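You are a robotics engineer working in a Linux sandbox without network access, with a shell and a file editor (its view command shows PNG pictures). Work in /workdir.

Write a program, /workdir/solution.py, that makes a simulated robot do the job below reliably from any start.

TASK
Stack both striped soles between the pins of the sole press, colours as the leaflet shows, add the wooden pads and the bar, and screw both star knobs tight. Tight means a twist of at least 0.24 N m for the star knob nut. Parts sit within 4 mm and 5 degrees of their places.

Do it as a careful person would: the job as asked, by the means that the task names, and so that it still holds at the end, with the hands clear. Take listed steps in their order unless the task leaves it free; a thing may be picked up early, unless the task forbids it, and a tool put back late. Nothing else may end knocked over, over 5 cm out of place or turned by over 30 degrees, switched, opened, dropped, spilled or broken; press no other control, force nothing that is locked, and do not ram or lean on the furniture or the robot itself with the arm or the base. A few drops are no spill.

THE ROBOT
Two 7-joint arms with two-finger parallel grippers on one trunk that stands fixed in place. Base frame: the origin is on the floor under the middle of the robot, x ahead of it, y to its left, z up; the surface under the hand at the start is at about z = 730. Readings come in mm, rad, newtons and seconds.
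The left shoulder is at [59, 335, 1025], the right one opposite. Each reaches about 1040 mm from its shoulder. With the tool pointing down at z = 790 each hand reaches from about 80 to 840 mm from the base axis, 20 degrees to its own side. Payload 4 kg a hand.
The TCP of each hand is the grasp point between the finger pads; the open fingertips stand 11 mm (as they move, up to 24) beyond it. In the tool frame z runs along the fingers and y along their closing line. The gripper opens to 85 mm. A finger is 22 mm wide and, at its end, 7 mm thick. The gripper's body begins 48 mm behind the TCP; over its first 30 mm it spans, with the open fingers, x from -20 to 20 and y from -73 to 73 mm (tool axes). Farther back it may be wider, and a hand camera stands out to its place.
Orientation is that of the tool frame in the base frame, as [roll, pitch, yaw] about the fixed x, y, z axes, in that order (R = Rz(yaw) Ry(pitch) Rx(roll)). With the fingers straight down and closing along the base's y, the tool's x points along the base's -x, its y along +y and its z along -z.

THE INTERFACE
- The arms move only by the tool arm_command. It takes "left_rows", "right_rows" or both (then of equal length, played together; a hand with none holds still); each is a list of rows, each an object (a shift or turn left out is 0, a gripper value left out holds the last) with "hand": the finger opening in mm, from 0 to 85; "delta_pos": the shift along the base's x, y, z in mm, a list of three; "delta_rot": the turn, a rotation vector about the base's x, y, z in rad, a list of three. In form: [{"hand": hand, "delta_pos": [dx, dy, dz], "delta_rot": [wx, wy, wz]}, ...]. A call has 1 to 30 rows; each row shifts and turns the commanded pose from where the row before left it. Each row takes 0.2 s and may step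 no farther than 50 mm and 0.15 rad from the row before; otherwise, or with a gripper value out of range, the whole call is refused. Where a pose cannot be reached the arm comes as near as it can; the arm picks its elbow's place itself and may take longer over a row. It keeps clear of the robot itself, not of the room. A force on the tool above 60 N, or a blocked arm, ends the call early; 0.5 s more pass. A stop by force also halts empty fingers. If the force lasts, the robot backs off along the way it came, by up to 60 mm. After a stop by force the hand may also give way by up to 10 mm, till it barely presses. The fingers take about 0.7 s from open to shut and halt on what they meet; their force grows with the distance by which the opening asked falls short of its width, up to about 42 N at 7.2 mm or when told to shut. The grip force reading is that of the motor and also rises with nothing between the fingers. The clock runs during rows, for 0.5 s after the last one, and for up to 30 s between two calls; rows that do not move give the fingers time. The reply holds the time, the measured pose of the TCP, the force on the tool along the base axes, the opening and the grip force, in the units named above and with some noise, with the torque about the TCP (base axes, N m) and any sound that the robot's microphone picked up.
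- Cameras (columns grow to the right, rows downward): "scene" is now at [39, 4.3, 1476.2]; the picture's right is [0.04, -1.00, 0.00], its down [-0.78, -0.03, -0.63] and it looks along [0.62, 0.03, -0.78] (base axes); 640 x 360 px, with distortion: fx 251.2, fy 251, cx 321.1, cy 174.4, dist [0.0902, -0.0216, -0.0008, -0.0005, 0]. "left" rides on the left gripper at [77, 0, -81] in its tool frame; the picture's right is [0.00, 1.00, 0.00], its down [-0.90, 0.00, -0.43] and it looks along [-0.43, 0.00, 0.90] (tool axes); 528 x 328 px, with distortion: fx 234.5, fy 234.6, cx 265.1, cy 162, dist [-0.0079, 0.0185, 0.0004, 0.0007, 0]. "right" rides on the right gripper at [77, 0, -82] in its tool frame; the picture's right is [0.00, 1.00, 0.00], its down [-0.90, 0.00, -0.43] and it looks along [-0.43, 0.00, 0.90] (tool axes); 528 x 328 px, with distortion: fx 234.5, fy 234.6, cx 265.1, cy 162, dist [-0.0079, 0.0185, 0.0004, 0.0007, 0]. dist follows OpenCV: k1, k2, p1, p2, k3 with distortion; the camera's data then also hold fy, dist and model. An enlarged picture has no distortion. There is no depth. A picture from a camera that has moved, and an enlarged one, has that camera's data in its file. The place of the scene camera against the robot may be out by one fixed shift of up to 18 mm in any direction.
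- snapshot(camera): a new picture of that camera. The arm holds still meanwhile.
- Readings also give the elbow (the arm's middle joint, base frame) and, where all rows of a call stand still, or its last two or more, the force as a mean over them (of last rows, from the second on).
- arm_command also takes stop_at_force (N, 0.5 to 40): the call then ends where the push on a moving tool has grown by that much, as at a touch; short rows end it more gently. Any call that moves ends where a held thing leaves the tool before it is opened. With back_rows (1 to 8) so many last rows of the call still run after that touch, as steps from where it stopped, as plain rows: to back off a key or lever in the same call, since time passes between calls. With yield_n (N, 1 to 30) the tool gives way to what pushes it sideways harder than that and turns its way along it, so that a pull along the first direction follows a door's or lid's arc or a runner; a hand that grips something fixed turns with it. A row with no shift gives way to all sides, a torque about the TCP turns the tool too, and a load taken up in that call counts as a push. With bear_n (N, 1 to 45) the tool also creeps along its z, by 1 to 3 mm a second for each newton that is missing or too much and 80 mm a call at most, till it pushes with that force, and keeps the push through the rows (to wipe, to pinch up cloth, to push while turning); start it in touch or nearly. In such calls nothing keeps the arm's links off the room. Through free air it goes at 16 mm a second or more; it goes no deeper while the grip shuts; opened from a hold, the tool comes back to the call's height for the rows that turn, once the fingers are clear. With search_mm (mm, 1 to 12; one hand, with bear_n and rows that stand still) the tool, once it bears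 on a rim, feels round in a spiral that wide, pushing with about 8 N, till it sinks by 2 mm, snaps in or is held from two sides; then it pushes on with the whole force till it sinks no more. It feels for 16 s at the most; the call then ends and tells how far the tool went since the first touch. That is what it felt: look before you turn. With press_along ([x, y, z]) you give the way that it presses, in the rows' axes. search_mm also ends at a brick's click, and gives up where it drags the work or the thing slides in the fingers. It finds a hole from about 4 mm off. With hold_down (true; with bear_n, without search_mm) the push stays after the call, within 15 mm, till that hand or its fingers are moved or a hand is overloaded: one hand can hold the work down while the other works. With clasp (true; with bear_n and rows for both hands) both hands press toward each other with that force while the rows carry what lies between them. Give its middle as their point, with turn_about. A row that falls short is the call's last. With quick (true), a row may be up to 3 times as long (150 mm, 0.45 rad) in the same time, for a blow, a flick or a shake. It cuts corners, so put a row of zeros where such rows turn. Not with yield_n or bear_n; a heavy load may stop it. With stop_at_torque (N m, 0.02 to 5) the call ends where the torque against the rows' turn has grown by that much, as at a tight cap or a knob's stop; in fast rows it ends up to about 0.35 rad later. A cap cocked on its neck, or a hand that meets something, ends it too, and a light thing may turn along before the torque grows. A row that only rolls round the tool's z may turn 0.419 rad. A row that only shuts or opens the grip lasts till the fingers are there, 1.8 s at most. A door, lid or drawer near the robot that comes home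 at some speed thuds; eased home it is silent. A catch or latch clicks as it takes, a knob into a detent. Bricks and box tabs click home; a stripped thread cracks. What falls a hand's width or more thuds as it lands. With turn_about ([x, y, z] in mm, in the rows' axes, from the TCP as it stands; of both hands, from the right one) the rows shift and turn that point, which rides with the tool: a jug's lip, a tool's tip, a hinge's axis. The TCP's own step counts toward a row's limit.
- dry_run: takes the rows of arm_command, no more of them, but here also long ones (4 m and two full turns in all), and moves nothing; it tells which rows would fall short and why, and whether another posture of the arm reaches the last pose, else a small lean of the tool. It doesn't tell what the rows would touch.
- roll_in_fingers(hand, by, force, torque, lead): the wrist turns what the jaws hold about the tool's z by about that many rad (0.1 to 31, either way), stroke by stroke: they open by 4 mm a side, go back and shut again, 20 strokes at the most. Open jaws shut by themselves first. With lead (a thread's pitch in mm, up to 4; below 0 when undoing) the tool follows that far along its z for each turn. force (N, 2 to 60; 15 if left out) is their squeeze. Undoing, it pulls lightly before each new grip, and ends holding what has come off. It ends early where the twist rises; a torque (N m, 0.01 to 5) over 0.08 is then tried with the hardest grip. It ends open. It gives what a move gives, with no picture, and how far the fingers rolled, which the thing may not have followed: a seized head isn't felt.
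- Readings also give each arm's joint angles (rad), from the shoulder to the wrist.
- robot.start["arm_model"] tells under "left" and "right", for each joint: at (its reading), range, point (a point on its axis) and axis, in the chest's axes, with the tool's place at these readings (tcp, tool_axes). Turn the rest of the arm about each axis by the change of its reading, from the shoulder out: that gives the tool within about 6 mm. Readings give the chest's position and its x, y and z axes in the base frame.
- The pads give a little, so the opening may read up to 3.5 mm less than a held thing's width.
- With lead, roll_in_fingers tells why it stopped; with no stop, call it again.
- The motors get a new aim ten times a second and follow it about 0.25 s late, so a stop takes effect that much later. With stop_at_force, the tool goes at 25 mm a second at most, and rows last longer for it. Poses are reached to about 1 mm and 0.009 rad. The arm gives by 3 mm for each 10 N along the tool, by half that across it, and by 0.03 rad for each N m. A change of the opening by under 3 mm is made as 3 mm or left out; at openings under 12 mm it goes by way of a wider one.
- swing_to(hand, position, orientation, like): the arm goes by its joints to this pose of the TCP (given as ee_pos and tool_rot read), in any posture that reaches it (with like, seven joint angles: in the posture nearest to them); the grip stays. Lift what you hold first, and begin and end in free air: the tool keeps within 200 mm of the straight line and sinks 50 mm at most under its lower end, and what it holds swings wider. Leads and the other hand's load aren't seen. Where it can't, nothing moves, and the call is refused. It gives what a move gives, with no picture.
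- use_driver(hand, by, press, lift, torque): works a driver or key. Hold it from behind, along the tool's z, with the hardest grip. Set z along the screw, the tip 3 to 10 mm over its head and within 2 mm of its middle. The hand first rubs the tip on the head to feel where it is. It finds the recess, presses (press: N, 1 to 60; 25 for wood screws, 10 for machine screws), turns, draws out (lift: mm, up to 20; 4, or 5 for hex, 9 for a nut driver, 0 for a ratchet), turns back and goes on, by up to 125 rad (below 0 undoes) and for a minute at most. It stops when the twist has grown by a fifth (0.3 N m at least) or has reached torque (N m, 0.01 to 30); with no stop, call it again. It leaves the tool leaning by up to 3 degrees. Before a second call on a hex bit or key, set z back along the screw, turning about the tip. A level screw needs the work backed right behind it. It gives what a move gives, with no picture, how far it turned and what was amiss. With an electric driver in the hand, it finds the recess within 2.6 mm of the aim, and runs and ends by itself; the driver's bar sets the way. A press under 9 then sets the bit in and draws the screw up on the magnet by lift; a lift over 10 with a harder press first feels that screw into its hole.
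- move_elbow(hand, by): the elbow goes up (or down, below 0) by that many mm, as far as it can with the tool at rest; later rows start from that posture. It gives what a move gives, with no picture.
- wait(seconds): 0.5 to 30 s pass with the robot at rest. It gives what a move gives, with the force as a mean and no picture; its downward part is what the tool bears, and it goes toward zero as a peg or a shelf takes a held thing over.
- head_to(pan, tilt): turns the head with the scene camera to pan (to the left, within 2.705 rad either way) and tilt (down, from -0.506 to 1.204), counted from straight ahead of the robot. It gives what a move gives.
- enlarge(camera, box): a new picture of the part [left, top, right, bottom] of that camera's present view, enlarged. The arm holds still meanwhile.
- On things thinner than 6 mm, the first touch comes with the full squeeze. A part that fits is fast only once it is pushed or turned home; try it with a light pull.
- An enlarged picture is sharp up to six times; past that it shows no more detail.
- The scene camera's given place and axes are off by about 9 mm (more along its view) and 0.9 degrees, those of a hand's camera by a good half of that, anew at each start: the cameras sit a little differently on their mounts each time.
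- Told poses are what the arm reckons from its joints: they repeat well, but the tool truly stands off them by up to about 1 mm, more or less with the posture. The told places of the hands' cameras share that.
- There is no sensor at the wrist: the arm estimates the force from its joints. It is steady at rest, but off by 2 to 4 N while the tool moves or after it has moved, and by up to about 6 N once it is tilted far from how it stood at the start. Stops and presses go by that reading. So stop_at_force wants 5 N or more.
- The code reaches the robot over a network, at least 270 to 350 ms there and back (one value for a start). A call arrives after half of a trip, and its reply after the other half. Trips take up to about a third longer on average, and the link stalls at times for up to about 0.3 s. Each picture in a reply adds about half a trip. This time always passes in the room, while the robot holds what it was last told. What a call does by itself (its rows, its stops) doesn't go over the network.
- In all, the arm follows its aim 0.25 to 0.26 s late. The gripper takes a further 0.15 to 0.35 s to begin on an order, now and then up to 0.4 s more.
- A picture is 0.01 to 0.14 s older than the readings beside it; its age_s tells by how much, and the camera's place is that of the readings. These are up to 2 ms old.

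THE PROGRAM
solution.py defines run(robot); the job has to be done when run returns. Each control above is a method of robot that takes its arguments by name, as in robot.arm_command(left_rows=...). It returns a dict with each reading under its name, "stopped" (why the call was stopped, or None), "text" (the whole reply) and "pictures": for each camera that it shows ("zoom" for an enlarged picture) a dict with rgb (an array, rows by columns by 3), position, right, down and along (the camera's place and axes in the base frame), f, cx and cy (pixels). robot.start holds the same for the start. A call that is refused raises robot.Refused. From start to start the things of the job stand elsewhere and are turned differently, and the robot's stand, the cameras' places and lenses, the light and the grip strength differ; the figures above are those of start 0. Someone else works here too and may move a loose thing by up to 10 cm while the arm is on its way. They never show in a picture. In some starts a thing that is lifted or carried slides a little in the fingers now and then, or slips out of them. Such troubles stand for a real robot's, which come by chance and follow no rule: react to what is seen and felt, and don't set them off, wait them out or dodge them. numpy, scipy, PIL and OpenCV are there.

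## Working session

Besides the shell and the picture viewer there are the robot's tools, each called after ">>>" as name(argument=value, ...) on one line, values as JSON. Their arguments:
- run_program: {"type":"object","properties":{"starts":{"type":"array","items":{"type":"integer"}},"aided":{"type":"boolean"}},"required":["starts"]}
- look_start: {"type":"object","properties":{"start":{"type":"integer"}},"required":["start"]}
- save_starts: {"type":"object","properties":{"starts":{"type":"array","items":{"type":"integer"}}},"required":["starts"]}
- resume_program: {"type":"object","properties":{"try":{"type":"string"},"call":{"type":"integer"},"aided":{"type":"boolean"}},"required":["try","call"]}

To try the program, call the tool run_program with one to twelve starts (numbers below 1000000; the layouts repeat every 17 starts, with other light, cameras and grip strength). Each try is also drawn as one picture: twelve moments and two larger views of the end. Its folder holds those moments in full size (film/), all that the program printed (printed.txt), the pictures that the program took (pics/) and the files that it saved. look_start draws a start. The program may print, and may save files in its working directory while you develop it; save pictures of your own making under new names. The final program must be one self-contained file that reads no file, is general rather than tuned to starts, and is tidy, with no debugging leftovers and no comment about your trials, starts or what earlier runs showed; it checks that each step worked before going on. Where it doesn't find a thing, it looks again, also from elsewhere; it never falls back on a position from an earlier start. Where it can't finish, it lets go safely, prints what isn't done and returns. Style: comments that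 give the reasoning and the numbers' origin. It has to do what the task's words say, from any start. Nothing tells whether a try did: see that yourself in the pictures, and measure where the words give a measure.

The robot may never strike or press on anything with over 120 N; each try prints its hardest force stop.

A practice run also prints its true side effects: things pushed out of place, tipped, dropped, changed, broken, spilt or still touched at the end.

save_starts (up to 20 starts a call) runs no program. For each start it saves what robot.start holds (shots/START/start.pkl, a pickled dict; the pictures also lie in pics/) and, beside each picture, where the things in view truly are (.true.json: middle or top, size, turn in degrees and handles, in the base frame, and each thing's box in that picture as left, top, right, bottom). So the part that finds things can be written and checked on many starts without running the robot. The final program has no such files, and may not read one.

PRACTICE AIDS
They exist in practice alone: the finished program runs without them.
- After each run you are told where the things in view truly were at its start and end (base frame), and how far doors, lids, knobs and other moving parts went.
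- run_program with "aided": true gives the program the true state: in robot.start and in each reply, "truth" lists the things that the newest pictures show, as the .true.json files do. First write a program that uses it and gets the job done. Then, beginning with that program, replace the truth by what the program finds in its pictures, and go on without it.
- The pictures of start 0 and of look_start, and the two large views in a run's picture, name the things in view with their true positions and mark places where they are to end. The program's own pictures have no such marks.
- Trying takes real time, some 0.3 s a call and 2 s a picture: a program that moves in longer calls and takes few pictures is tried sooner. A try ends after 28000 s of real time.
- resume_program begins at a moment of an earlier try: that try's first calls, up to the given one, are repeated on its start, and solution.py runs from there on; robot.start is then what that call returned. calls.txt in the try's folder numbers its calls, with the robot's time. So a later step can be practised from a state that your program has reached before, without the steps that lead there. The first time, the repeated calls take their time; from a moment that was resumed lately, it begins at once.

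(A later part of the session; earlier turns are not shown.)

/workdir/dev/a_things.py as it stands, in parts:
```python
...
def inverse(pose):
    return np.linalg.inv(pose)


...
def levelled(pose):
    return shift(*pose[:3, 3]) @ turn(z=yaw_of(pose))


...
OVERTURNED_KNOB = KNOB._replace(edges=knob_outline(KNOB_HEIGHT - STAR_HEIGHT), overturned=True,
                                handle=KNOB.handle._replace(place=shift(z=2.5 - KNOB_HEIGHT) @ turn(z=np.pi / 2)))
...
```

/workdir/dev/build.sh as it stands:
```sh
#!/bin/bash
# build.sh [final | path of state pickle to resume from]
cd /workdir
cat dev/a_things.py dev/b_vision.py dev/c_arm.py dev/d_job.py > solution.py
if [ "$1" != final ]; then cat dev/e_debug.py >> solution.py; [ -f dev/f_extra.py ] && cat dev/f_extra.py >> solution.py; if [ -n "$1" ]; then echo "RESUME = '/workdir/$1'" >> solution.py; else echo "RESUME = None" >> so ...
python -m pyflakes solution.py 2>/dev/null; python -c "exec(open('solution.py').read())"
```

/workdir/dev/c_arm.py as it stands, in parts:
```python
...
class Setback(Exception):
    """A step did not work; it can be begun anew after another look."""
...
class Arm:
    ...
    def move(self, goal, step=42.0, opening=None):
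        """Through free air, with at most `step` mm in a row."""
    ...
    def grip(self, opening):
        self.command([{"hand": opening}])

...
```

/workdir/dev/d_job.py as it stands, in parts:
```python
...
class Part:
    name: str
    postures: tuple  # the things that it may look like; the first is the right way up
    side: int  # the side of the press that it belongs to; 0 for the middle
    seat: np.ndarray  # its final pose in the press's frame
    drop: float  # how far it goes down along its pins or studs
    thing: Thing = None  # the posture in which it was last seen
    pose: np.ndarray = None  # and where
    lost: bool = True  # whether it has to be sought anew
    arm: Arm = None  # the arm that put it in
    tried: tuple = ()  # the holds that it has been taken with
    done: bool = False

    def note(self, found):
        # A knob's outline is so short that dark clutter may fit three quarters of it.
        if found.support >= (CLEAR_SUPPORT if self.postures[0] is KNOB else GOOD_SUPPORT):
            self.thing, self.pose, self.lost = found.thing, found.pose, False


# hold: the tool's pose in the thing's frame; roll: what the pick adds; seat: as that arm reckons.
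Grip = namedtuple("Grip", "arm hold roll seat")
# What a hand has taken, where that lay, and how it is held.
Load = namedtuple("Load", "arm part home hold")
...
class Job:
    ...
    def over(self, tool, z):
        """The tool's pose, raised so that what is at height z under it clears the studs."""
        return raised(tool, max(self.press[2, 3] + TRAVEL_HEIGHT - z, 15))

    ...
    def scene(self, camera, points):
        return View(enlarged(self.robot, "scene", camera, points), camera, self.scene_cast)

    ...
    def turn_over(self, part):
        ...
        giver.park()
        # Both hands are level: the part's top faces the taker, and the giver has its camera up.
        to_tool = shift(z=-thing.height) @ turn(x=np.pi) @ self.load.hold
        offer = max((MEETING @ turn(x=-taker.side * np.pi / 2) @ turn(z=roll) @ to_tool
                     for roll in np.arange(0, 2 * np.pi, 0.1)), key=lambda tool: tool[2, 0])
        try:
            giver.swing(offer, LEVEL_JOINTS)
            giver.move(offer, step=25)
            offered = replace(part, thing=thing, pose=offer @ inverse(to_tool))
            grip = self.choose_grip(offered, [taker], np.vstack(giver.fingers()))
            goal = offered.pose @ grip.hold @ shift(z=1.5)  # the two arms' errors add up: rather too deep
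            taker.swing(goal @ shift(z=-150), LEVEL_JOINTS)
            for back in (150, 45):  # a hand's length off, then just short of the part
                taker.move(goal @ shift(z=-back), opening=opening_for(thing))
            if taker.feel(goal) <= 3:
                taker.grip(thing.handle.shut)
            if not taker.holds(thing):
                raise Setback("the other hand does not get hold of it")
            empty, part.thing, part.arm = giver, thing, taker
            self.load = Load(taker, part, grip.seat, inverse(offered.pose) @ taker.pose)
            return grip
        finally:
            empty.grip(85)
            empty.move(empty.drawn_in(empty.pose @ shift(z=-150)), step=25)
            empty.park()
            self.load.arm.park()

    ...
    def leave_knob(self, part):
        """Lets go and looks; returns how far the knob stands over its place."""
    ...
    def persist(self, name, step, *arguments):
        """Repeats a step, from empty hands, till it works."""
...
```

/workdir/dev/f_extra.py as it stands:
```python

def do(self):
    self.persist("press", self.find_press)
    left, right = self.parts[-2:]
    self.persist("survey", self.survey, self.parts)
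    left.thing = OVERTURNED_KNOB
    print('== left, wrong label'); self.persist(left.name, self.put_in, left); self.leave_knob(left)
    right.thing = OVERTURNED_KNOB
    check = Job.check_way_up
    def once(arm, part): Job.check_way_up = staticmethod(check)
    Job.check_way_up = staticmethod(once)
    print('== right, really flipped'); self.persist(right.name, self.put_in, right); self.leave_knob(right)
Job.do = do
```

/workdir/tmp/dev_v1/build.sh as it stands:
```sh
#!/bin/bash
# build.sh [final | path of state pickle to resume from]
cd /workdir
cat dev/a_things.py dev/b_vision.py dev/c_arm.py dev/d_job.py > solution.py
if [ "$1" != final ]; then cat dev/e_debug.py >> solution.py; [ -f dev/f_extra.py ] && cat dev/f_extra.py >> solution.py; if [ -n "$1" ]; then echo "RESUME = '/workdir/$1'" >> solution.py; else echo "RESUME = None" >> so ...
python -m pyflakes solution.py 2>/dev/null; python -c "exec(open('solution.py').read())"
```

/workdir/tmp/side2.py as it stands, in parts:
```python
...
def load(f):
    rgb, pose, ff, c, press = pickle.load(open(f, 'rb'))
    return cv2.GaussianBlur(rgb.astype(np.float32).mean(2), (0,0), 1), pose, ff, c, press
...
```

>>> run_program(starts=[139,141,7,12], aided=true)

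```text
start 139: the program ran to its end; ended at 417 s after 176 calls; force stops 0; side effects: none; picture: runs/044_start139/film.png
truly, at the start (base frame, mm): black sole layer middle [666.0, 221.0, 745.0], turned 84.0 degrees; orange sole layer middle [496.0, 327.0, 745.0], turned 84.0 degrees; white sole layer middle [657.0, 133.0, 745.0], turned 84.0 degrees; blue sole layer middle [478.0, 151.0, 745.0], turned 84.0 degrees; yellow sole layer middle [675.0, 308.0, 745.0], turned 84.0 degrees; pressure pad middle [487.0, 239.0, 749.0], turned 84.0 degrees; black sole layer middle [493.0, -410.0, 745.0], turned -83.0 degrees; orange sole layer middle [682.0, -475.0, 745.0], turned -83.0 degrees; white sole layer middle [482.0, -322.0, 745.0], turned -83.0 degrees; blue sole layer middle [672.0, -388.0, 745.0], turned -83.0 degrees; yellow sole layer middle [504.0, -497.0, 745.0], turned -83.0 degrees; pressure pad middle [661.0, -300.0, 749.0], turned -83.0 degrees; press bar middle [704.0, -69.0, 737.0], turned -94.0 degrees; star knob nut middle [423.0, -32.0, 740.0], turned 17.0 degrees; star knob nut middle [394.0, -151.0, 740.0], turned 153.0 degrees; slatted rest middle [577.0, 230.0, 736.0], turned -96.0 degrees
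truly, at the end (base frame, mm): black sole layer middle [666.0, 221.0, 745.0], turned 84.0 degrees; orange sole layer middle [496.0, 327.0, 745.0], turned 84.0 degrees; white sole layer middle [657.0, 133.0, 745.0], turned 84.0 degrees; blue sole layer middle [478.0, 151.0, 745.0], turned 84.0 degrees; yellow sole layer middle [675.0, 308.0, 745.0], turned 84.0 degrees; pressure pad middle [487.0, 239.0, 749.0], turned 84.0 degrees; black sole layer middle [493.0, -410.0, 745.0], turned -83.0 degrees; orange sole layer middle [682.0, -475.0, 745.0], turned -83.0 degrees; white sole layer middle [482.0, -322.0, 745.0], turned -83.0 degrees; blue sole layer middle [672.0, -388.0, 745.0], turned -83.0 degrees; yellow sole layer middle [504.0, -497.0, 745.0], turned -83.0 degrees; pressure pad middle [661.0, -300.0, 749.0], turned -83.0 degrees; press bar middle [704.0, -69.0, 737.0], turned -94.0 degrees; star knob nut middle [550.0, -186.0, 817.0], turned -3.0 degrees; star knob nut middle [550.0, 46.0, 818.0], turned 144.0 degrees; header card middle [545.0, -658.0, 805.0], turned 0.0 degrees
], -3.0, 0), ('star', [550.0, 46.0, 818.0], 144.0, 0)]
.                                                                                                                                                                                                                                                                                                                                                                                                               
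.                                                                                                                                                                                                                                                                                                                                                                                                               
.                                                                                                                                                                                                                                                                                                                                                                                                               
.                                                                                                                                                                                                                                                                                                                                                                                                               
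.                                                                                                                                                                                                                                                                                                                                                                                                               
.                                                                                                                                                                                                                                                                                                                                                                                                               
END calls 175 t 416.2 cpu 29.418127707

start 141: the program ran to its end; ended at 245 s after 107 calls; force stops 0; side effects: none; picture: runs/044_start141/film.png
truly, at the start (base frame, mm): black sole layer middle [755.0, 349.0, 745.0], turned 85.0 degrees; orange sole layer middle [583.0, 452.0, 745.0], turned 85.0 degrees; white sole layer middle [747.0, 261.0, 745.0], turned 85.0 degrees; blue sole layer middle [568.0, 276.0, 745.0], turned 85.0 degrees; yellow sole layer middle [762.0, 437.0, 745.0], turned 85.0 degrees; pressure pad middle [575.0, 364.0, 749.0], turned 85.0 degrees; black sole layer middle [576.0, -282.0, 745.0], turned -80.0 degrees; orange sole layer middle [769.0, -338.0, 745.0], turned -80.0 degrees; white sole layer middle [561.0, -196.0, 745.0], turned -80.0 degrees; blue sole layer middle [754.0, -251.0, 745.0], turned -80.0 degrees; yellow sole layer middle [591.0, -369.0, 745.0], turned -80.0 degrees; pressure pad middle [736.0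, -143.0, 749.0], turned 100.0 degrees; press bar middle [794.0, 51.0, 737.0], turned -83.0 degrees; star knob nut middle [532.0, -59.0, 740.0], turned 135.0 degrees; star knob nut middle [487.0, 98.0, 740.0], turned -101.0 degrees; slatted rest middle [665.0, 357.0, 736.0], turned -95.0 degrees
truly, at the end (base frame, mm): black sole layer middle [755.0, 349.0, 745.0], turned 85.0 degrees; orange sole layer middle [583.0, 452.0, 745.0], turned 85.0 degrees; white sole layer middle [747.0, 261.0, 745.0], turned 85.0 degrees; blue sole layer middle [568.0, 276.0, 745.0], turned 85.0 degrees; yellow sole layer middle [762.0, 437.0, 745.0], turned 85.0 degrees; pressure pad middle [575.0, 364.0, 749.0], turned 85.0 degrees; black sole layer middle [576.0, -282.0, 745.0], turned -80.0 degrees; orange sole layer middle [769.0, -338.0, 745.0], turned -80.0 degrees; white sole layer middle [561.0, -196.0, 745.0], turned -80.0 degrees; blue sole layer middle [754.0, -251.0, 745.0], turned -80.0 degrees; yellow sole layer middle [591.0, -369.0, 745.0], turned -80.0 degrees; pressure pad middle [736.0, -143.0, 749.0], turned 100.0 degrees; press bar middle [794.0, 51.0, 737.0], turned -83.0 degrees; star knob nut middle [650.0, -86.0, 752.0], turned -77.0 degrees; star knob nut middle [650.0, 146.0, 818.0], turned -74.0 degrees; header card middle [645.0, -558.0, 805.0], turned 0.0 degrees
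77.0, 180), ('star', [650.0, 146.0, 818.0], -74.0, 0)]
.                                                                                                                                                                                                                                                                                                                                                                                                               
.                                                                                                                                                                                                                                                                                                                                                                                                               
.                                                                                                                                                                                                                                                                                                                                                                                                               
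.                                                                                                                                                                                                                                                                                                                                                                                                               
.                                                                                                                                                                                                                                                                                                                                                                                                               
.                                                                                                                                                                                                                                                                                                                                                                                                               
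END calls 107 t 244.5 cpu 26.995259185

start 7: the program ran to its end; ended at 652 s after 265 calls; force stops 0; side effects: none; picture: runs/044_start7/film.png
truly, at the start (base frame, mm): black sole layer middle [633.0, 175.0, 745.0], turned 88.0 degrees; orange sole layer middle [456.0, 269.0, 745.0], turned 88.0 degrees; white sole layer middle [629.0, 87.0, 745.0], turned 88.0 degrees; blue sole layer middle [450.0, 93.0, 745.0], turned 88.0 degrees; yellow sole layer middle [636.0, 263.0, 745.0], turned 88.0 degrees; pressure pad middle [453.0, 181.0, 749.0], turned 88.0 degrees; black sole layer middle [441.0, -429.0, 745.0], turned -90.0 degrees; orange sole layer middle [620.0, -518.0, 745.0], turned -90.0 degrees; white sole layer middle [441.0, -341.0, 745.0], turned -90.0 degrees; blue sole layer middle [621.0, -430.0, 745.0], turned -90.0 degrees; yellow sole layer middle [440.0, -517.0, 745.0], turned -90.0 degrees; pressure pad middle [621.0, -342.0, 749.0], turned -90.0 degrees; press bar middle [683.0, -113.0, 737.0], turned -92.0 degrees; star knob nut middle [368.0, -224.0, 740.0], turned -84.0 degrees; star knob nut middle [436.0, -134.0, 740.0], turned 39.0 degrees; slatted rest middle [531.0, -430.0, 736.0], turned -90.0 degrees
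truly, at the end (base frame, mm): black sole layer middle [633.0, 175.0, 745.0], turned 88.0 degrees; orange sole layer middle [456.0, 269.0, 745.0], turned 88.0 degrees; white sole layer middle [629.0, 87.0, 745.0], turned 88.0 degrees; blue sole layer middle [450.0, 93.0, 745.0], turned 88.0 degrees; yellow sole layer middle [636.0, 263.0, 745.0], turned 88.0 degrees; pressure pad middle [453.0, 181.0, 749.0], turned 88.0 degrees; black sole layer middle [441.0, -429.0, 745.0], turned -90.0 degrees; orange sole layer middle [620.0, -518.0, 745.0], turned -90.0 degrees; white sole layer middle [441.0, -341.0, 745.0], turned -90.0 degrees; blue sole layer middle [621.0, -430.0, 745.0], turned -90.0 degrees; yellow sole layer middle [440.0, -517.0, 745.0], turned -90.0 degrees; pressure pad middle [621.0, -342.0, 749.0], turned -90.0 degrees; press bar middle [683.0, -113.0, 737.0], turned -92.0 degrees; star knob nut middle [550.0, -4.0, 818.0], turned -73.0 degrees; star knob nut middle [549.0, -236.0, 752.0], turned 107.0 degrees; slatted rest middle [531.0, -430.0, 736.0], turned -90.0 degrees
3.0, 0), ('star', [549.0, -236.0, 752.0], 107.0, 180)]
.                                                                                                                                                                                                                                                                                                                                                                                                               
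.                                                                                                                                                                                                                                                                                                                                                                                                               
.                                                                                                                                                                                                                                                                                                                                                                                                               
.                                                                                                                                                                                                                                                                                                                                                                                                               
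.                                                                                                                                                                                                                                                                                                                                                                                                               
.                                                                                                                                                                                                                                                                                                                                                                                                               
END calls 264 t 651.0 cpu 32.147693599

start 12: the program ran to its end; ended at 241 s after 111 calls; force stops 0; side effects: none; picture: runs/044_start12/film.png
truly, at the start (base frame, mm): black sole layer middle [702.0, 180.0, 745.0], turned 88.0 degrees; orange sole layer middle [526.0, 275.0, 745.0], turned 88.0 degrees; white sole layer middle [698.0, 92.0, 745.0], turned 88.0 degrees; blue sole layer middle [518.0, 99.0, 745.0], turned 88.0 degrees; yellow sole layer middle [706.0, 268.0, 745.0], turned 88.0 degrees; pressure pad middle [522.0, 187.0, 749.0], turned 88.0 degrees; black sole layer middle [526.0, -449.0, 745.0], turned -91.0 degrees; orange sole layer middle [705.0, -540.0, 745.0], turned -91.0 degrees; white sole layer middle [527.0, -361.0, 745.0], turned -91.0 degrees; blue sole layer middle [706.0, -452.0, 745.0], turned -91.0 degrees; yellow sole layer middle [525.0, -537.0, 745.0], turned -91.0 degrees; pressure pad middle [707.0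, -364.0, 749.0], turned -91.0 degrees; press bar middle [717.0, -106.0, 737.0], turned -89.0 degrees; star knob nut middle [484.0, -67.0, 740.0], turned -47.0 degrees; star knob nut middle [419.0, -82.0, 740.0], turned 177.0 degrees; slatted rest middle [616.0, -451.0, 736.0], turned -91.0 degrees
truly, at the end (base frame, mm): black sole layer middle [702.0, 180.0, 745.0], turned 88.0 degrees; orange sole layer middle [526.0, 275.0, 745.0], turned 88.0 degrees; white sole layer middle [698.0, 92.0, 745.0], turned 88.0 degrees; blue sole layer middle [518.0, 99.0, 745.0], turned 88.0 degrees; yellow sole layer middle [706.0, 268.0, 745.0], turned 88.0 degrees; pressure pad middle [522.0, 187.0, 749.0], turned 88.0 degrees; black sole layer middle [526.0, -449.0, 745.0], turned -91.0 degrees; orange sole layer middle [705.0, -540.0, 745.0], turned -91.0 degrees; white sole layer middle [527.0, -361.0, 745.0], turned -91.0 degrees; blue sole layer middle [706.0, -452.0, 745.0], turned -91.0 degrees; yellow sole layer middle [525.0, -537.0, 745.0], turned -91.0 degrees; pressure pad middle [707.0, -364.0, 749.0], turned -91.0 degrees; press bar middle [717.0, -106.0, 737.0], turned -89.0 degrees; star knob nut middle [600.0, -236.0, 817.0], turned 0.0 degrees; star knob nut middle [600.0, -4.0, 818.0], turned -144.0 degrees; header card middle [595.0, -708.0, 805.0], turned 0.0 degrees
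], 0.0, 0), ('star', [600.0, -4.0, 818.0], -144.0, 0)]
.                                                                                                                                                                                                                                                                                                                                                                                                               
.                                                                                                                                                                                                                                                                                                                                                                                                               
.                                                                                                                                                                                                                                                                                                                                                                                                               
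.                                                                                                                                                                                                                                                                                                                                                                                                               
.                                                                                                                                                                                                                                                                                                                                                                                                               
.                                                                                                                                                                                                                                                                                                                                                                                                               
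END calls 111 t 239.9 cpu 27.277468582
```

```bash
cd /workdir; rm dev/f_extra.py; dev/build.sh final; for s in 139 141 7 12; do echo "#### $s"; sed -n '/== left/,$p' runs/044_start$s/printed.txt | grep -E "^==|^The |OVERLOOK|REFUSED|STOP|FAILED|Error|Stopped|hand |look " | cut -c1-150; done
```

```text
#### 139
== left, wrong label
  [39 t102] look left knob^ sup 0.77 n3 [ 397.5 -148.9  759.1] [-6.08, 10.63, 11.21] err [1.7 0.9 8.9] true yaw 153.0 tilt 0  | seat [-153.2 -196.5  -
  [41 t104] look left knob^ sup 0.79 n3 [ 397.5 -149.1  764.5] [0.0, -0.0, 9.18] err [ 3.5  1.9 14. ] true yaw 153.0 tilt 0  | seat [-153.2 -196.8  -5
  [44 t107] look left knob^ FAILED sup 0.00 n1 [ 393.6 -151.6  765.3] [-1.97, 2.83, 9.0] err [  5.2 -52.   14.8] true yaw 152.0 tilt 0  | seat [-157. 
The left knob: it is not where it was.
OVERLOOK [47] left knob [1.0, 0.75] [ 397.5 -149.1  764.5] sup 1.00 n8 [388.8 -98.5 749.1] [-1.43, -0.65, 8.13] err [ 0.9  1.3 -1.4] true yaw 152.0 ti
  [50 t119] look left knob sup 1.00 n3 [ 389.  -100.7  751.5] [-0.0, -0.0, 8.2] err [ 1.  -0.7  1. ] true yaw 152.0 tilt 0  | seat [-161.3 -145.7  -70
  [53 t122] look left knob sup 0.96 n3 [ 388.5 -100.8  751.5] [-0.0, -0.0, 8.35] err [ 0.5 -0.8  1. ] true yaw 152.0 tilt 0  | seat [-161.7 -145.8  -7
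  [59 t136] hand left knob sup 0.95 n2 [550.   43.9 858.2] [-0.2, -0.22, 0.41] err [ 1.1 -1.1  1.7] true yaw 144.0 tilt 0 | hold [-0.5  1.3 10.6] [0.2
  [61 t138] hand left knob sup 0.95 n2 [550.2  44.5 844.6] [-0.22, 0.24, -0.06] err [ 1.2 -1.5  1.1] true yaw 144.0 tilt 1 | hold [-0.5  1.3 10.6] [0.
  [64 t143] hand left knob sup 0.94 n2 [551.1  44.5 830.3] [-0.05, -0.18, 0.01] err [ 1.2 -1.5  1.8] true yaw 144.0 tilt 0 | hold [-0.7  1.4 10.8] [0.
== right, really flipped
  [70 t152] look right knob^ sup 0.80 n3 [424.6 -33.2 755.1] [9.23, 7.63, 18.32] err [0.  0.2 4.8] true yaw 17.0 tilt 0  | seat [-125.5  153.8  -66.3]
  [72 t154] look right knob^ sup 0.81 n11 [425.6 -33.7 763.5] [-0.0, -0.0, 16.86] err [ 2.6 -1.7 13. ] true yaw 17.0 tilt 0  | seat [-124.5  153.3  -5
  [74 t156] look right knob^ sup 0.80 n3 [425.1 -33.7 763.5] [-0.0, -0.0, 17.4] err [ 2.1 -1.7 13. ] true yaw 17.0 tilt 0  | seat [-125.   153.3  -57.
  [76 t159] look right knob^ sup 0.70 n3 [425.  -34.  763.5] [-0.0, -0.0, 16.98] err [ 2. -2. 13.] true yaw 17.0 tilt 0  | seat [-125.1  153.   -57.9]
  [81 t169] hand right knob^ sup 0.76 n32 [423.9 -33.8 853.8] [0.08, 0.1, 16.03] err [ 0.9 -0.8  9.3] true yaw 16.0 tilt 0 | hold [ 1.2 -0.3  8.9] [-0
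  [98 t223] hand right knob sup 0.56 n32 [ 553.8 -183.1  861.1] [-0.24, -0.67, 71.59] err [ 2.9  1.9 -4.4] true yaw 72.0 tilt 180 | hold [-2.1  2.   6
The right knob: it cannot be made out in the fingers.
  [106 t237] look right knob sup 0.78 n15 [ 555.8 -185.2  764.5] [-0.0, -0.0, 72.22]   | seat [  5.4  -0.1 -58. ]
  [108 t239] look right knob sup 0.86 n3 [ 555.7 -185.2  764.5] [-0.0, -0.0, 70.97]   | seat [  5.2  -0.1 -58. ]
The right knob: it lies the other way up than it seemed.
  [113 t245] look right knob^ sup 0.80 n3 [ 552.3 -185.7  764.5] [0.0, 0.0, 71.3]   | seat [  1.8  -0.6 -58. ]
  [116 t248] look right knob^ sup 0.82 n3 [ 552.1 -185.5  764.5] [0.0, -0.0, 71.23]   | seat [  1.7  -0.4 -58. ]
  [121 t259] hand right knob^ sup 0.87 n2 [ 552.1 -186.5  857.3] [1.22, 1.05, 71.76] err [1.9 0.6 2.8] true yaw 72.0 tilt 180 | hold [0.5 0.4 4.8] [-1
   REFUSED 122 swing_to right [ 500.  -26. 1020.] [0.93, -1.53, -2.5]
The right knob: it lies out of reach.
  [138 t312] look right knob^ sup 0.83 n3 [ 550.4 -186.2  763.5] [0.0, 0.0, 71.82] err [ 0.4 -0.2  1. ] true yaw 71.0 tilt 180  | seat [  0.1   0.6 -5
  [141 t316] look right knob^ sup 0.78 n9 [ 550.4 -186.3  763.5] [0.0, 0.0, 71.65] err [ 0.4 -0.3  1. ] true yaw 71.0 tilt 180  | seat [  0.    0.5 -5
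  [146 t327] hand right knob^ sup 0.79 n32 [ 545.8 -184.1  856.1] [-1.52, -0.03, 73.29] err [ 1.  -1.3  1.6] true yaw 73.0 tilt 177 | hold [1.1 0.1 5.
  [163 t381] hand right knob sup 0.94 n2 [ 551.  -182.5  860.7] [-0.32, -0.04, -0.55] err [2.  1.5 3.2] true yaw 0.0 tilt 2 | hold [-2.2 -1.3  7.1] [0
  [165 t383] hand right knob sup 0.95 n2 [ 550.5 -185.   845.4] [0.2, -0.09, -0.14] err [2.6 2.1 2.9] true yaw 1.0 tilt 1 | hold [-2.2 -1.2  7.1] [0.3
   STOP call 166 arm_command stopped in row 7 (right hand): the force on the tool changed by as much as was asked; the commanded pose now lies on the 
  [169 t406] hand right knob sup 0.98 n2 [ 552.3 -184.6  830.4] [0.39, -0.4, -3.16] err [2.4 1.4 2.9] true yaw -3.0 tilt 0 | hold [-2.2 -1.2  6.1] [0.
#### 141
== left, wrong label
  [38 t103] look left knob^ sup 0.94 n3 [488.7 101.  762. ] [-11.54, 2.86, -28.59] err [ 0.7  1.1 11.7] true yaw -101.0 tilt 0  | seat [-160.9  -45.1 
  [40 t105] look left knob^ sup 0.79 n3 [488.   99.7 763.9] [0.0, -0.0, -29.23] err [ 1.   1.7 13.4] true yaw -101.0 tilt 0  | seat [-161.6  -46.5  -5
  [43 t108] look left knob^ FAILED sup 0.00 n1 [487.3 100.6 764.8] [-0.43, 0.01, -31.76] err [19.3 83.5 14.3] true yaw -105.0 tilt 0  | seat [-162.3  
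The left knob: it is not where it was.
OVERLOOK [47] left knob [0.98, 0.86] [488.   99.7 763.9] sup 0.98 n8 [467.1  16.8 749.8] [0.67, -1.97, -33.49] err [-0.5 -0.1 -0.7] true yaw -105.0 ti
  [49 t121] look left knob sup 0.98 n3 [468.   17.4 751.1] [-0.0, -0.0, -33.15] err [0.  0.4 0.6] true yaw -105.0 tilt 0  | seat [-182. -129.  -70.]
  [52 t124] look left knob sup 0.96 n3 [467.9  17.3 751.1] [0.0, 0.0, -33.44] err [-0.1  0.3  0.6] true yaw -105.0 tilt 0  | seat [-182.1 -129.1  -70.
  [58 t138] hand left knob sup 1.00 n2 [651.9 146.8 857.6] [0.05, -0.01, -0.42] err [ 2.  -0.2  1.1] true yaw -72.0 tilt 0 | hold [-1.3 -0.4 11. ] [-0
  [60 t141] hand left knob sup 1.00 n2 [650.5 145.5 843.8] [0.04, -0.13, 0.17] err [1.5 0.5 1.3] true yaw -72.0 tilt 0 | hold [-1.3 -0.4 10.9] [-0.09,
  [63 t146] hand left knob sup 1.00 n2 [651.7 146.1 829.8] [-0.39, -0.57, -1.3] err [1.8 0.  1.3] true yaw -74.0 tilt 0 | hold [-1.4 -0.4 11. ] [-0.1,
== right, really flipped
  [69 t155] look right knob^ sup 0.81 n3 [535.  -58.8 763.1] [0.0, -0.0, -8.62] err [ 3.   0.2 12.6] true yaw 135.0 tilt 0  | seat [-114.7   27.   -58
  [71 t158] look right knob^ sup 0.79 n7 [534.7 -60.2 763.1] [-0.0, -0.0, -9.19] err [ 2.7 -1.2 12.6] true yaw 135.0 tilt 0  | seat [-115.1   25.6  -5
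  [73 t160] look right knob^ sup 0.75 n8 [535.4 -60.6 763.1] [0.0, -0.0, -8.69] err [ 3.4 -1.6 12.6] true yaw 135.0 tilt 0  | seat [-114.4   25.2  -58
  [78 t172] hand right knob^ sup 0.80 n2 [534.3 -59.  854.1] [0.09, 0.33, -8.12] err [ 1.2 -0.9  8.6] true yaw 136.0 tilt 0 | hold [ 1.5 -0.9  8.5] [-
  [96 t226] hand right knob sup 0.73 n32 [648.  -85.8 860.7] [-0.84, -1.3, 70.97] err [ 0.3 -0.8 -4.8] true yaw -73.0 tilt 179 | hold [-0.1 -0.2  6.5]
  [98 t229] hand right knob sup 0.72 n32 [648.9 -86.7 844.8] [-0.01, -0.1, 71.51] err [-0.1 -0.7 -4.7] true yaw -72.0 tilt 179 | hold [-0.  -0.2  6.5]
  [101 t234] hand right knob sup 0.75 n32 [650.2 -86.6 826.5] [0.05, -0.07, 71.9] err [ 0.2 -0.6 -5. ] true yaw -72.0 tilt 179 | hold [-0.  -0.2  6.6]
#### 7
== left, wrong label
  [39 t103] look left knob^ sup 0.82 n3 [ 369.9 -223.5  757. ] [-2.79, 11.57, -12.29] err [-0.2  0.2  6.8] true yaw -84.0 tilt 0  | seat [-179.2 -220.
  [41 t105] look left knob^ sup 0.78 n3 [ 370.4 -223.5  763.7] [0.0, -0.0, -11.44] err [ 2.4  0.5 13.2] true yaw -84.0 tilt 0  | seat [-178.7 -220.2  
  [43 t108] look left knob^ sup 0.74 n3 [ 370.  -223.4  763.7] [0.0, -0.0, -11.74] err [ 2.   0.6 13.2] true yaw -84.0 tilt 0  | seat [-179.1 -220.2  
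The left knob: it lies the other way up than it seemed.
  [49 t120] look left knob sup 1.00 n3 [ 368.4 -224.3  751.5] [-0.0, -0.0, -11.46] err [ 0.4 -0.3  1. ] true yaw -84.0 tilt 0  | seat [-181.  -220.2  
  [52 t123] look left knob sup 0.97 n3 [ 368.2 -224.3  751.5] [0.0, -0.0, -11.52] err [ 0.2 -0.3  1. ] true yaw -84.0 tilt 0  | seat [-181.2 -220.2  -
  [58 t138] hand left knob sup 0.96 n2 [550.1  -4.2 859. ] [0.51, 0.37, 0.56] err [-0.  -0.1  1.5] true yaw -72.0 tilt 1 | hold [-0.4  1.1  9.3] [-0.3
  [60 t141] hand left knob sup 0.95 n2 [548.6  -4.8 844.2] [-0.37, 0.11, -0.36] err [ 0.6 -0.8  1.7] true yaw -73.0 tilt 0 | hold [-0.4  1.   9.3] [-0
  [62 t142] hand left knob sup 0.97 n2 [549.8  -3.2 844.3] [0.13, 0.07, 0.23] err [ 0.8 -1.1  1.8] true yaw -72.0 tilt 0 | hold [-0.4  1.   9.3] [-0.4
   STOP call 63 arm_command stopped in row 8 (left hand): the force on the tool changed by as much as was asked; the commanded pose now lies on the ro
   STOP call 64 arm_command stopped in row 3 (left hand): it sank and bears again, or is held from two sides; the commanded pose is now the measured o
  [66 t150] hand left knob sup 0.92 n2 [550.5  -4.7 830.2] [0.25, 0.06, -1.01] err [ 0.5 -0.6  1.7] true yaw -73.0 tilt 0 | hold [-0.8  1.3  9.3] [-0.
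== right, really flipped
  [72 t160] look right knob^ sup 0.78 n11 [ 437.9 -134.3  763.5] [-0.0, -0.0, -32.23] err [ 1.9 -0.3 13. ] true yaw 39.0 tilt 0  | seat [-111.4  101.7
  [74 t162] look right knob^ sup 0.81 n11 [ 438.  -134.   763.5] [-0.0, -0.0, -33.12] err [ 2.  0. 13.] true yaw 39.0 tilt 0  | seat [-111.3  102.   -
  [76 t164] look right knob^ sup 0.75 n9 [ 437.9 -134.7  763.5] [0.0, -0.0, -33.13] err [ 1.9 -0.7 13. ] true yaw 39.0 tilt 0  | seat [-111.4  101.3  
  [81 t175] hand right knob^ sup 0.79 n32 [ 436.8 -135.3  854.4] [-0.06, 0.33, -33.48] err [ 0.7 -0.3  8.9] true yaw 38.0 tilt 0 | hold [0.4 0.7 8.2] 
  [99 t233] hand right knob sup 0.53 n32 [ 551.  -232.7  861.6] [0.03, -0.09, 143.98] err [ 1.   1.3 -4.9] true yaw 72.0 tilt 180 | hold [0.8 2.4 5.2]
The right knob: it cannot be made out in the fingers.
  [107 t247] look right knob sup 0.72 n15 [ 552.5 -235.2  763.7] [-0.0, -0.0, 150.14] err [2.5 0.8 1.2] true yaw 78.0 tilt 180  | seat [  3.3   0.2 -5
  [109 t249] look right knob sup 0.73 n15 [ 552.6 -234.7  763.7] [-0.0, -0.0, 149.78] err [2.6 1.3 1.2] true yaw 78.0 tilt 180  | seat [  3.5   0.7 -5
The right knob: it lies the other way up than it seemed.
  [114 t256] look right knob^ sup 0.85 n3 [ 549.6 -235.1  763.7] [0.0, 0.0, 151.04] err [-0.4  0.9  1.2] true yaw 78.0 tilt 180  | seat [  0.5   0.2 -
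  [117 t258] look right knob^ sup 0.81 n3 [ 549.9 -235.2  763.8] [0.0, 0.0, 150.93] err [-0.1  0.8  1.3] true yaw 78.0 tilt 180  | seat [  0.8   0.1 -
  [122 t270] hand right knob^ sup 0.90 n2 [ 550.2 -234.8  858.2] [0.84, 0.7, 150.07] err [1.  1.2 2.7] true yaw 78.0 tilt 180 | hold [0.6 0.7 4.8] [-0
The right knob: it lies out of reach.
  [139 t324] look right knob^ sup 0.86 n3 [ 549.4 -235.5  763.7] [0.0, 0.0, 150.14] err [0.4 0.5 1.2] true yaw 78.0 tilt 180  | seat [  0.3  -0.1 -58.
  [142 t326] look right knob^ sup 0.81 n3 [ 549.5 -235.6  763.8] [0.0, -0.0, 150.38] err [0.5 0.4 1.3] true yaw 78.0 tilt 180  | seat [  0.4  -0.3 -58
  [147 t338] hand right knob^ sup 0.80 n2 [ 550.4 -236.   857.8] [1.73, 0.16, 150.33] err [1.2 0.1 2.3] true yaw 78.0 tilt 180 | hold [1.5 0.4 4.8] [-
   REFUSED 154 swing_to right [ 380. -500. 1020.] [3.14, 0.0, -0.4]
The right knob: it lies out of reach.
  [163 t388] look right knob^ sup 0.82 n3 [ 549.1 -235.8  763.7] [0.0, 0.0, 151.06] err [0.1 0.2 1.2] true yaw 79.0 tilt 180  | seat [  0.   -0.5 -58.
  [166 t390] look right knob^ sup 0.83 n10 [ 549.4 -235.9  763.8] [-0.0, 0.0, 150.82] err [0.4 0.1 1.3] true yaw 79.0 tilt 180  | seat [  0.3  -0.6 -5
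  [171 t402] hand right knob^ sup 0.88 n2 [ 550.2 -235.3  857.8] [0.13, -0.2, 150.64] err [0.2 1.7 2.3] true yaw 79.0 tilt 180 | hold [0.  0.6 4.5] [0
The right knob: it lies out of reach.
  [188 t456] look right knob^ sup 0.74 n15 [ 549.2 -235.6  763.7] [0.0, -0.0, 150.38] err [0.2 0.4 1.2] true yaw 78.0 tilt 180  | seat [  0.   -0.3 -5
  [191 t459] look right knob^ sup 0.79 n10 [ 549.  -236.   763.8] [-0.0, -0.0, 149.88] err [-0.   0.   1.3] true yaw 78.0 tilt 180  | seat [ -0.1  -0.
  [196 t471] hand right knob^ sup 0.83 n2 [ 550.  -236.1  857.8] [1.69, -0.91, 150.94] err [0.8 0.1 2.3] true yaw 79.0 tilt 180 | hold [ 1.2 -0.5  5. 
The right knob: it lies out of reach.
   STOP call 208 arm_command stopped in row 8 (right hand): the force on the tool changed by as much as was asked; the commanded pose now lies on the 
OVERLOOK [212] right knob^ [0.71, 0.88] [ 548.7 -235.2  840.9] sup 0.88 n8 [ 550.6 -234.6  765.3] [0.66, 1.3, -36.62] err [0.5 1.6 2.8] true yaw 108.0
  [214 t518] look right knob^ sup 0.84 n3 [ 550.2 -234.8  763.7] [-0.0, 0.0, -36.91] err [0.2 1.2 1.2] true yaw 108.0 tilt 180  | seat [  1.1   0.5 -5
  [217 t521] look right knob^ sup 0.83 n3 [ 550.2 -235.4  763.8] [0.0, 0.0, -35.85] err [0.2 0.6 1.3] true yaw 108.0 tilt 180  | seat [  1.1  -0.  -58
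  [222 t532] hand right knob^ sup 0.92 n2 [ 550.5 -234.6  858.1] [-0.36, 0.49, -34.31] err [0.4 0.4 2.6] true yaw 110.0 tilt 180 | hold [-0.1 -0.1  4.
The right knob: it lies out of reach.
  [239 t583] look right knob^ sup 0.87 n3 [ 548.9 -235.6  763.7] [-0.0, -0.0, -36.16]   | seat [ -0.2  -0.3 -58. ]
  [242 t585] look right knob^ sup 0.77 n10 [ 550.6 -235.   766.3] [0.07, 1.53, -36.56]   | seat [  1.5   0.4 -55.4]
  [247 t597] hand right knob^ sup 0.82 n2 [ 550.  -235.   855.9] [-0.1, 1.68, -38.3] err [0.7 1.1 2.4] true yaw 106.0 tilt 180 | hold [-0.1 -0.1  6. ]
The right knob: it lies out of reach.
Stopped: the right knob failed 8 times.
#### 12
== left, wrong label
  [38 t100] look left knob^ sup 0.73 n15 [421.6 -81.9 763.9] [-0.0, -0.0, -39.57] err [ 2.6  0.1 13.4] true yaw 177.0 tilt 0  | seat [-178.4  -77.9  -
  [40 t104] look left knob^ sup 0.78 n15 [420.8 -80.8 763.9] [0.0, -0.0, -38.81] err [ 1.8  1.2 13.4] true yaw 177.0 tilt 0  | seat [-179.2  -76.8  -5
The left knob: it lies the other way up than it seemed.
  [46 t117] look left knob sup 1.00 n3 [418.1 -82.7 751.3] [-0.0, -0.0, -39.14] err [-0.9 -0.7  0.8] true yaw 177.0 tilt 0  | seat [-180.7  -78.3  -70
  [49 t119] look left knob sup 1.00 n3 [418.  -82.4 751.3] [-0.0, -0.0, -39.07] err [-1.  -0.4  0.8] true yaw 177.0 tilt 0  | seat [-180.8  -77.9  -70
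  [55 t134] hand left knob sup 0.98 n2 [599.3  -4.7 858.8] [-0.65, -0.85, 0.1] err [ 0.4 -0.9  1.3] true yaw -144.0 tilt 0 | hold [-0.1  0.9 10.4] [0.
  [57 t136] hand left knob sup 0.97 n2 [599.1  -4.1 843.9] [-0.07, 0.06, 0.0] err [ 0.1 -1.2  1.4] true yaw -144.0 tilt 1 | hold [-0.1  1.  10.4] [0.4
  [60 t141] hand left knob sup 0.97 n2 [599.9  -5.4 830.3] [-0.27, -0.49, 0.33] err [-0.  -1.5  1.8] true yaw -144.0 tilt 0 | hold [ 0.   0.8 10.7] [0
== right, really flipped
  [66 t151] look right knob^ sup 0.79 n3 [485.5 -66.7 763.3] [-0.0, -0.0, 25.47] err [ 1.5  0.3 12.8] true yaw -47.0 tilt 0  | seat [-113.3  169.8  -5
  [68 t153] look right knob^ sup 0.78 n3 [485.3 -66.8 763.3] [-0.0, -0.0, 25.66] err [ 1.3  0.2 12.8] true yaw -47.0 tilt 0  | seat [-113.5  169.6  -5
  [70 t155] look right knob^ sup 0.81 n7 [485.9 -67.2 763.3] [-0.0, -0.0, 25.5] err [ 1.9 -0.2 12.8] true yaw -47.0 tilt 0  | seat [-113.   169.3  -58
  [75 t166] hand right knob^ sup 0.77 n32 [484.7 -68.6 854.5] [-0.09, -1.09, 25.83] err [ 0.9 -0.6  9. ] true yaw -46.0 tilt 0 | hold [1.7 0.2 8.5] [0
   STOP call 76 arm_command stopped in row 5 (left hand): the held thing left the tool; the commanded pose is now the measured one
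The right knob: the left arm did not arrive (stopped in row 5 (left hand): the held thing left the tool; the commanded pose is now the measured one).
OVERLOOK [80] right knob^ [0.88, 0.92] [462.8  46.2 887. ] sup 0.92 n8 [474.3 -18.9 753.2] [-3.78, 8.43, -17.86] err [-2.3 -0.3  2.9] true yaw -18.0 t
  [82 t181] look right knob^ sup 0.80 n3 [472.8 -18.2 763.3] [-0.0, -0.0, -18.73] err [-2.2  0.8 12.8] true yaw -18.0 tilt 0  | seat [-126.   218.3  -
  [84 t188] look right knob^ sup 0.71 n7 [476.5 -19.1 763.3] [-0.0, -0.0, -17.89] err [ 1.5 -0.1 12.8] true yaw -18.0 tilt 0  | seat [-122.3  217.4  -
The right knob: it lies the other way up than it seemed.
  [90 t202] look right knob sup 0.96 n3 [475.6 -18.8 751.9] [-0.0, -0.0, -18.18] err [0.6 0.2 1.4] true yaw -18.0 tilt 0  | seat [-124.6  217.4  -70.1
  [93 t204] look right knob sup 0.95 n3 [475.4 -19.1 751.9] [-0.0, -0.0, -18.01] err [ 0.4 -0.1  1.4] true yaw -18.0 tilt 0  | seat [-124.7  217.1  -7
  [99 t220] hand right knob sup 0.97 n2 [ 600.3 -236.2  858.3] [-0.37, -0.37, -0.02] err [ 1.3 -0.2  1.8] true yaw 0.0 tilt 0 | hold [-0.3  0.5 10.8] 
  [101 t222] hand right knob sup 0.97 n2 [ 599.7 -236.2  844.9] [0.11, -0.42, 0.02] err [ 1.7 -1.2  1.4] true yaw 0.0 tilt 0 | hold [-0.3  0.5 10.8] [
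   STOP call 102 arm_command stopped in row 7 (right hand): the force on the tool changed by as much as was asked; the commanded pose now lies on the 
   STOP call 103 arm_command stopped in row 3 (right hand): it sank and bears again, or is held from two sides; the commanded pose is now the measured
  [105 t230] hand right knob sup 0.97 n2 [ 601.2 -236.6  829.7] [0.02, -0.58, -0.04] err [ 1.3 -0.6  2.2] true yaw 0.0 tilt 0 | hold [-0.3  0.5 10.7] 
```

```bash
cd /workdir; grep -hE "hand (left|right) knob sup" runs/03[0-9]*/printed.txt runs/040*/printed.txt | awk '{print $7}' | sort -n | uniq -c | head -20; echo; grep -hE "K \[" runs/03[0-9]*/printed.txt runs/040*/printed.txt | awk '{print $7}' | sort -n | uniq -c | head -8; python - <<'E'
import sys; sys.path.insert(0,'/workdir/dev')
import numpy as np,glob,json,re
for s in sorted(glob.glob('/workdir/shots/*/pics/*scene.true.json'))[:17]:
    t=json.load(open(s)); t=t if isinstance(t,list) else t.get('things',t)
    ks=[x['centre'] for x in t if 'knob' in x['name']]
    print(s.split('/')[3],ks,[[round(float(np.linalg.norm(np.array([k[0],k[1],751-12+23+309.5])-[59,sd*335,1025]))) for sd in (1,-1)] for k in ks])
E
```

```text
      1 0.40
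      2 0.43
      1 0.47
      1 0.48
      1 0.49
      1 0.50
      1 0.53
      1 0.55
      1 0.72
      1 0.73
      1 0.74
      2 0.78
      2 0.79
      1 0.81
      1 0.82
      1 0.83
      4 0.84
      3 0.85
      1 0.86
      2 0.87

      1 -423.9
      1 -341.4
      6 -119.
      1 -103.1
      2 -100.
      1 -97.3
      1 -91.2
      1 -90.3
0 [[532.0, 108.0, 740.0], [492.0, -22.0, 740.0]] [[527, 650], [563, 536]]
1 [[537.0, -70.0, 740.0], [475.0, -178.0, 740.0]] [[628, 549], [662, 447]]
10 [[469.0, 33.0, 740.0], [484.0, -45.0, 740.0]] [[511, 553], [572, 517]]
11 [[433.0, -182.0, 740.0], [455.0, -120.0, 740.0]] [[640, 407], [605, 453]]
12 [[484.0, -67.0, 740.0], [419.0, -82.0, 740.0]] [[587, 505], [553, 442]]
13 [[411.0, -146.0, 740.0], [434.0, -276.0, 740.0]] [[598, 402], [718, 382]]
14 [[389.0, 63.0, 740.0], [423.0, -113.0, 740.0]] [[430, 519], [579, 429]]
15 [[405.0, 84.0, 740.0], [428.0, -29.0, 740.0]] [[430, 545], [520, 482]]
16 [[491.0, -98.0, 740.0], [523.0, 38.0, 740.0]] [[613, 495], [553, 597]]
17 [[532.0, 108.0, 740.0], [492.0, -22.0, 740.0]] [[527, 650], [563, 536]]
18 [[537.0, -70.0, 740.0], [475.0, -178.0, 740.0]] [[628, 549], [662, 447]]
19 [[487.0, -148.0, 740.0], [473.0, -13.0, 740.0]] [[647, 469], [543, 527]]
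2 [[487.0, -148.0, 740.0], [473.0, -13.0, 740.0]] [[647, 469], [543, 527]]
20 [[423.0, -32.0, 740.0], [394.0, -151.0, 740.0]] [[519, 476], [592, 385]]
21 [[500.0, 37.0, 740.0], [478.0, -25.0, 740.0]] [[534, 579], [554, 523]]
22 [[532.0, -59.0, 740.0], [487.0, 98.0, 740.0]] [[617, 550], [491, 611]]
23 [[469.0, 116.0, 740.0], [482.0, 6.0, 740.0]] [[467, 611], [538, 545]]
```

```bash
cd /workdir; grep -E "hand (left|right) knob sup" runs/03[0-9]*/printed.txt runs/040*/printed.txt | awk '$8<0.88{print $1,$2,$5,$8}' | sed 's#/printed.txt##'; grep -hE "hand (left|right) knob sup" runs/03[12]*/printed.txt runs/040*/printed.txt | wc -l;  grep -hE "K \[" runs/03[12]*/printed.txt runs/040*/printed.txt | grep -o "sup [0-9.]*" | sort | uniq -c | head -8
```

```text
runs/035_start3: [193 right 0.87
runs/036_start16: [233 left 0.53
runs/036_start16: [257 left 0.87
runs/036_start16: [414 right 0.49
runs/036_start16: [458 right 0.78
runs/036_start16: [460 right 0.81
runs/036_start16: [462 right 0.84
runs/036_start2: [204 left 0.43
runs/036_start2: [222 left 0.86
runs/036_start2: [228 left 0.85
runs/036_start2: [244 left 0.85
runs/036_start2: [246 left 0.74
runs/036_start2: [248 left 0.82
runs/036_start2: [271 left 0.73
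runs/036_start2: [273 left 0.72
runs/036_start2: [277 left 0.55
runs/036_start2: [348 right 0.47
runs/036_start2: [367 right 0.83
runs/036_start2: [369 right 0.84
runs/036_start2: [371 right 0.84
runs/036_start7: [328 left 0.50
runs/036_start7: [348 left 0.79
runs/036_start7: [350 left 0.79
runs/036_start7: [352 left 0.78
runs/036_start7: [415 right 0.40
runs/036_start9: [224 left 0.48
runs/036_start9: [246 left 0.85
runs/036_start9: [248 left 0.84
runs/036_start9: [304 right 0.43
67
      1 sup 0.45
      1 sup 0.46
      1 sup 0.48
      1 sup 0.52
      1 sup 0.53
      1 sup 0.54
      2 sup 0.57
      1 sup 0.58
```

```bash
cd /workdir; grep -E "K \[" runs/03[12]*/printed.txt runs/040*/printed.txt | grep -E "sup 0\.[0-7]" | awk '{print $1}' | sort | uniq -c; python - <<'E'
p='dev/d_job.py'; s=open(p).read()
s=s.replace('''    pose: np.ndarray = None  # and where
''','''    pose: np.ndarray = None  # and where
    first_pose: np.ndarray = None  # where it was first seen
''')
s=s.replace('''            self.thing, self.pose, self.lost = found.thing, found.pose, False

''','''            self.thing, self.pose, self.lost = found.thing, found.pose, False
            if self.first_pose is None:
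                self.first_pose = levelled(found.pose)

''')
s=s.replace('''            offered = replace(part, thing=thing, pose=offer @ inverse(to_tool))
''','''            offered = replace(part, thing=thing, pose=offer @ inverse(to_tool))
            if not any(self.grips(offered, [taker])):  # an upright hand may not reach the far stud
                offered.seat = inverse(self.press) @ part.first_pose
''')
s=s.replace('''            self.load = Load(taker, part, grip.seat, inverse(offered.pose) @ taker.pose)
            return grip
''','''            self.load = Load(taker, part, grip.seat, inverse(offered.pose) @ taker.pose)
            if offered.seat is not part.seat:
                raise Setback("it is turned over, but has to be laid down for the other hand")
            return grip
''')
open(p,'w').write(s)
E
cat > dev/f_extra.py <<'E'

def do(self):
    self.persist("press", self.find_press)
    left, right = self.parts[-2:]
    self.persist("survey", self.survey, self.parts)
    check, onstud, grips = Job.check_way_up, Job.set_on_stud, Job.grips
    for knob in (left, right):
        # really flip it, and leave it on its stud
        knob.thing = OVERTURNED_KNOB
        def once(arm, part): pass
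        Job.check_way_up = staticmethod(once)
        def drop(job, part, grip):
            Job.set_on_stud = onstud; Job.check_way_up = staticmethod(check)
            grip.arm.move(job.over(grip.seat @ job.load.hold, grip.seat[2, 3] - 21), step=25)
            raise Setback("EXPERIMENT flipped")
        Job.set_on_stud = drop
        print('== really flipped', knob.name); self.persist(knob.name, self.put_in, knob); self.leave_knob(knob)
Job.do = do
E
dev/build.sh
```

```text
      7 runs/032_start24/printed.txt:OVERLOOK
      1 runs/032_start25/printed.txt:OVERLOOK
      7 runs/032_start30/printed.txt:OVERLOOK
      1 runs/032_start31/printed.txt:OVERLOOK
     11 runs/040_start113/printed.txt:OVERLOOK
      1 runs/040_start118/printed.txt:
```

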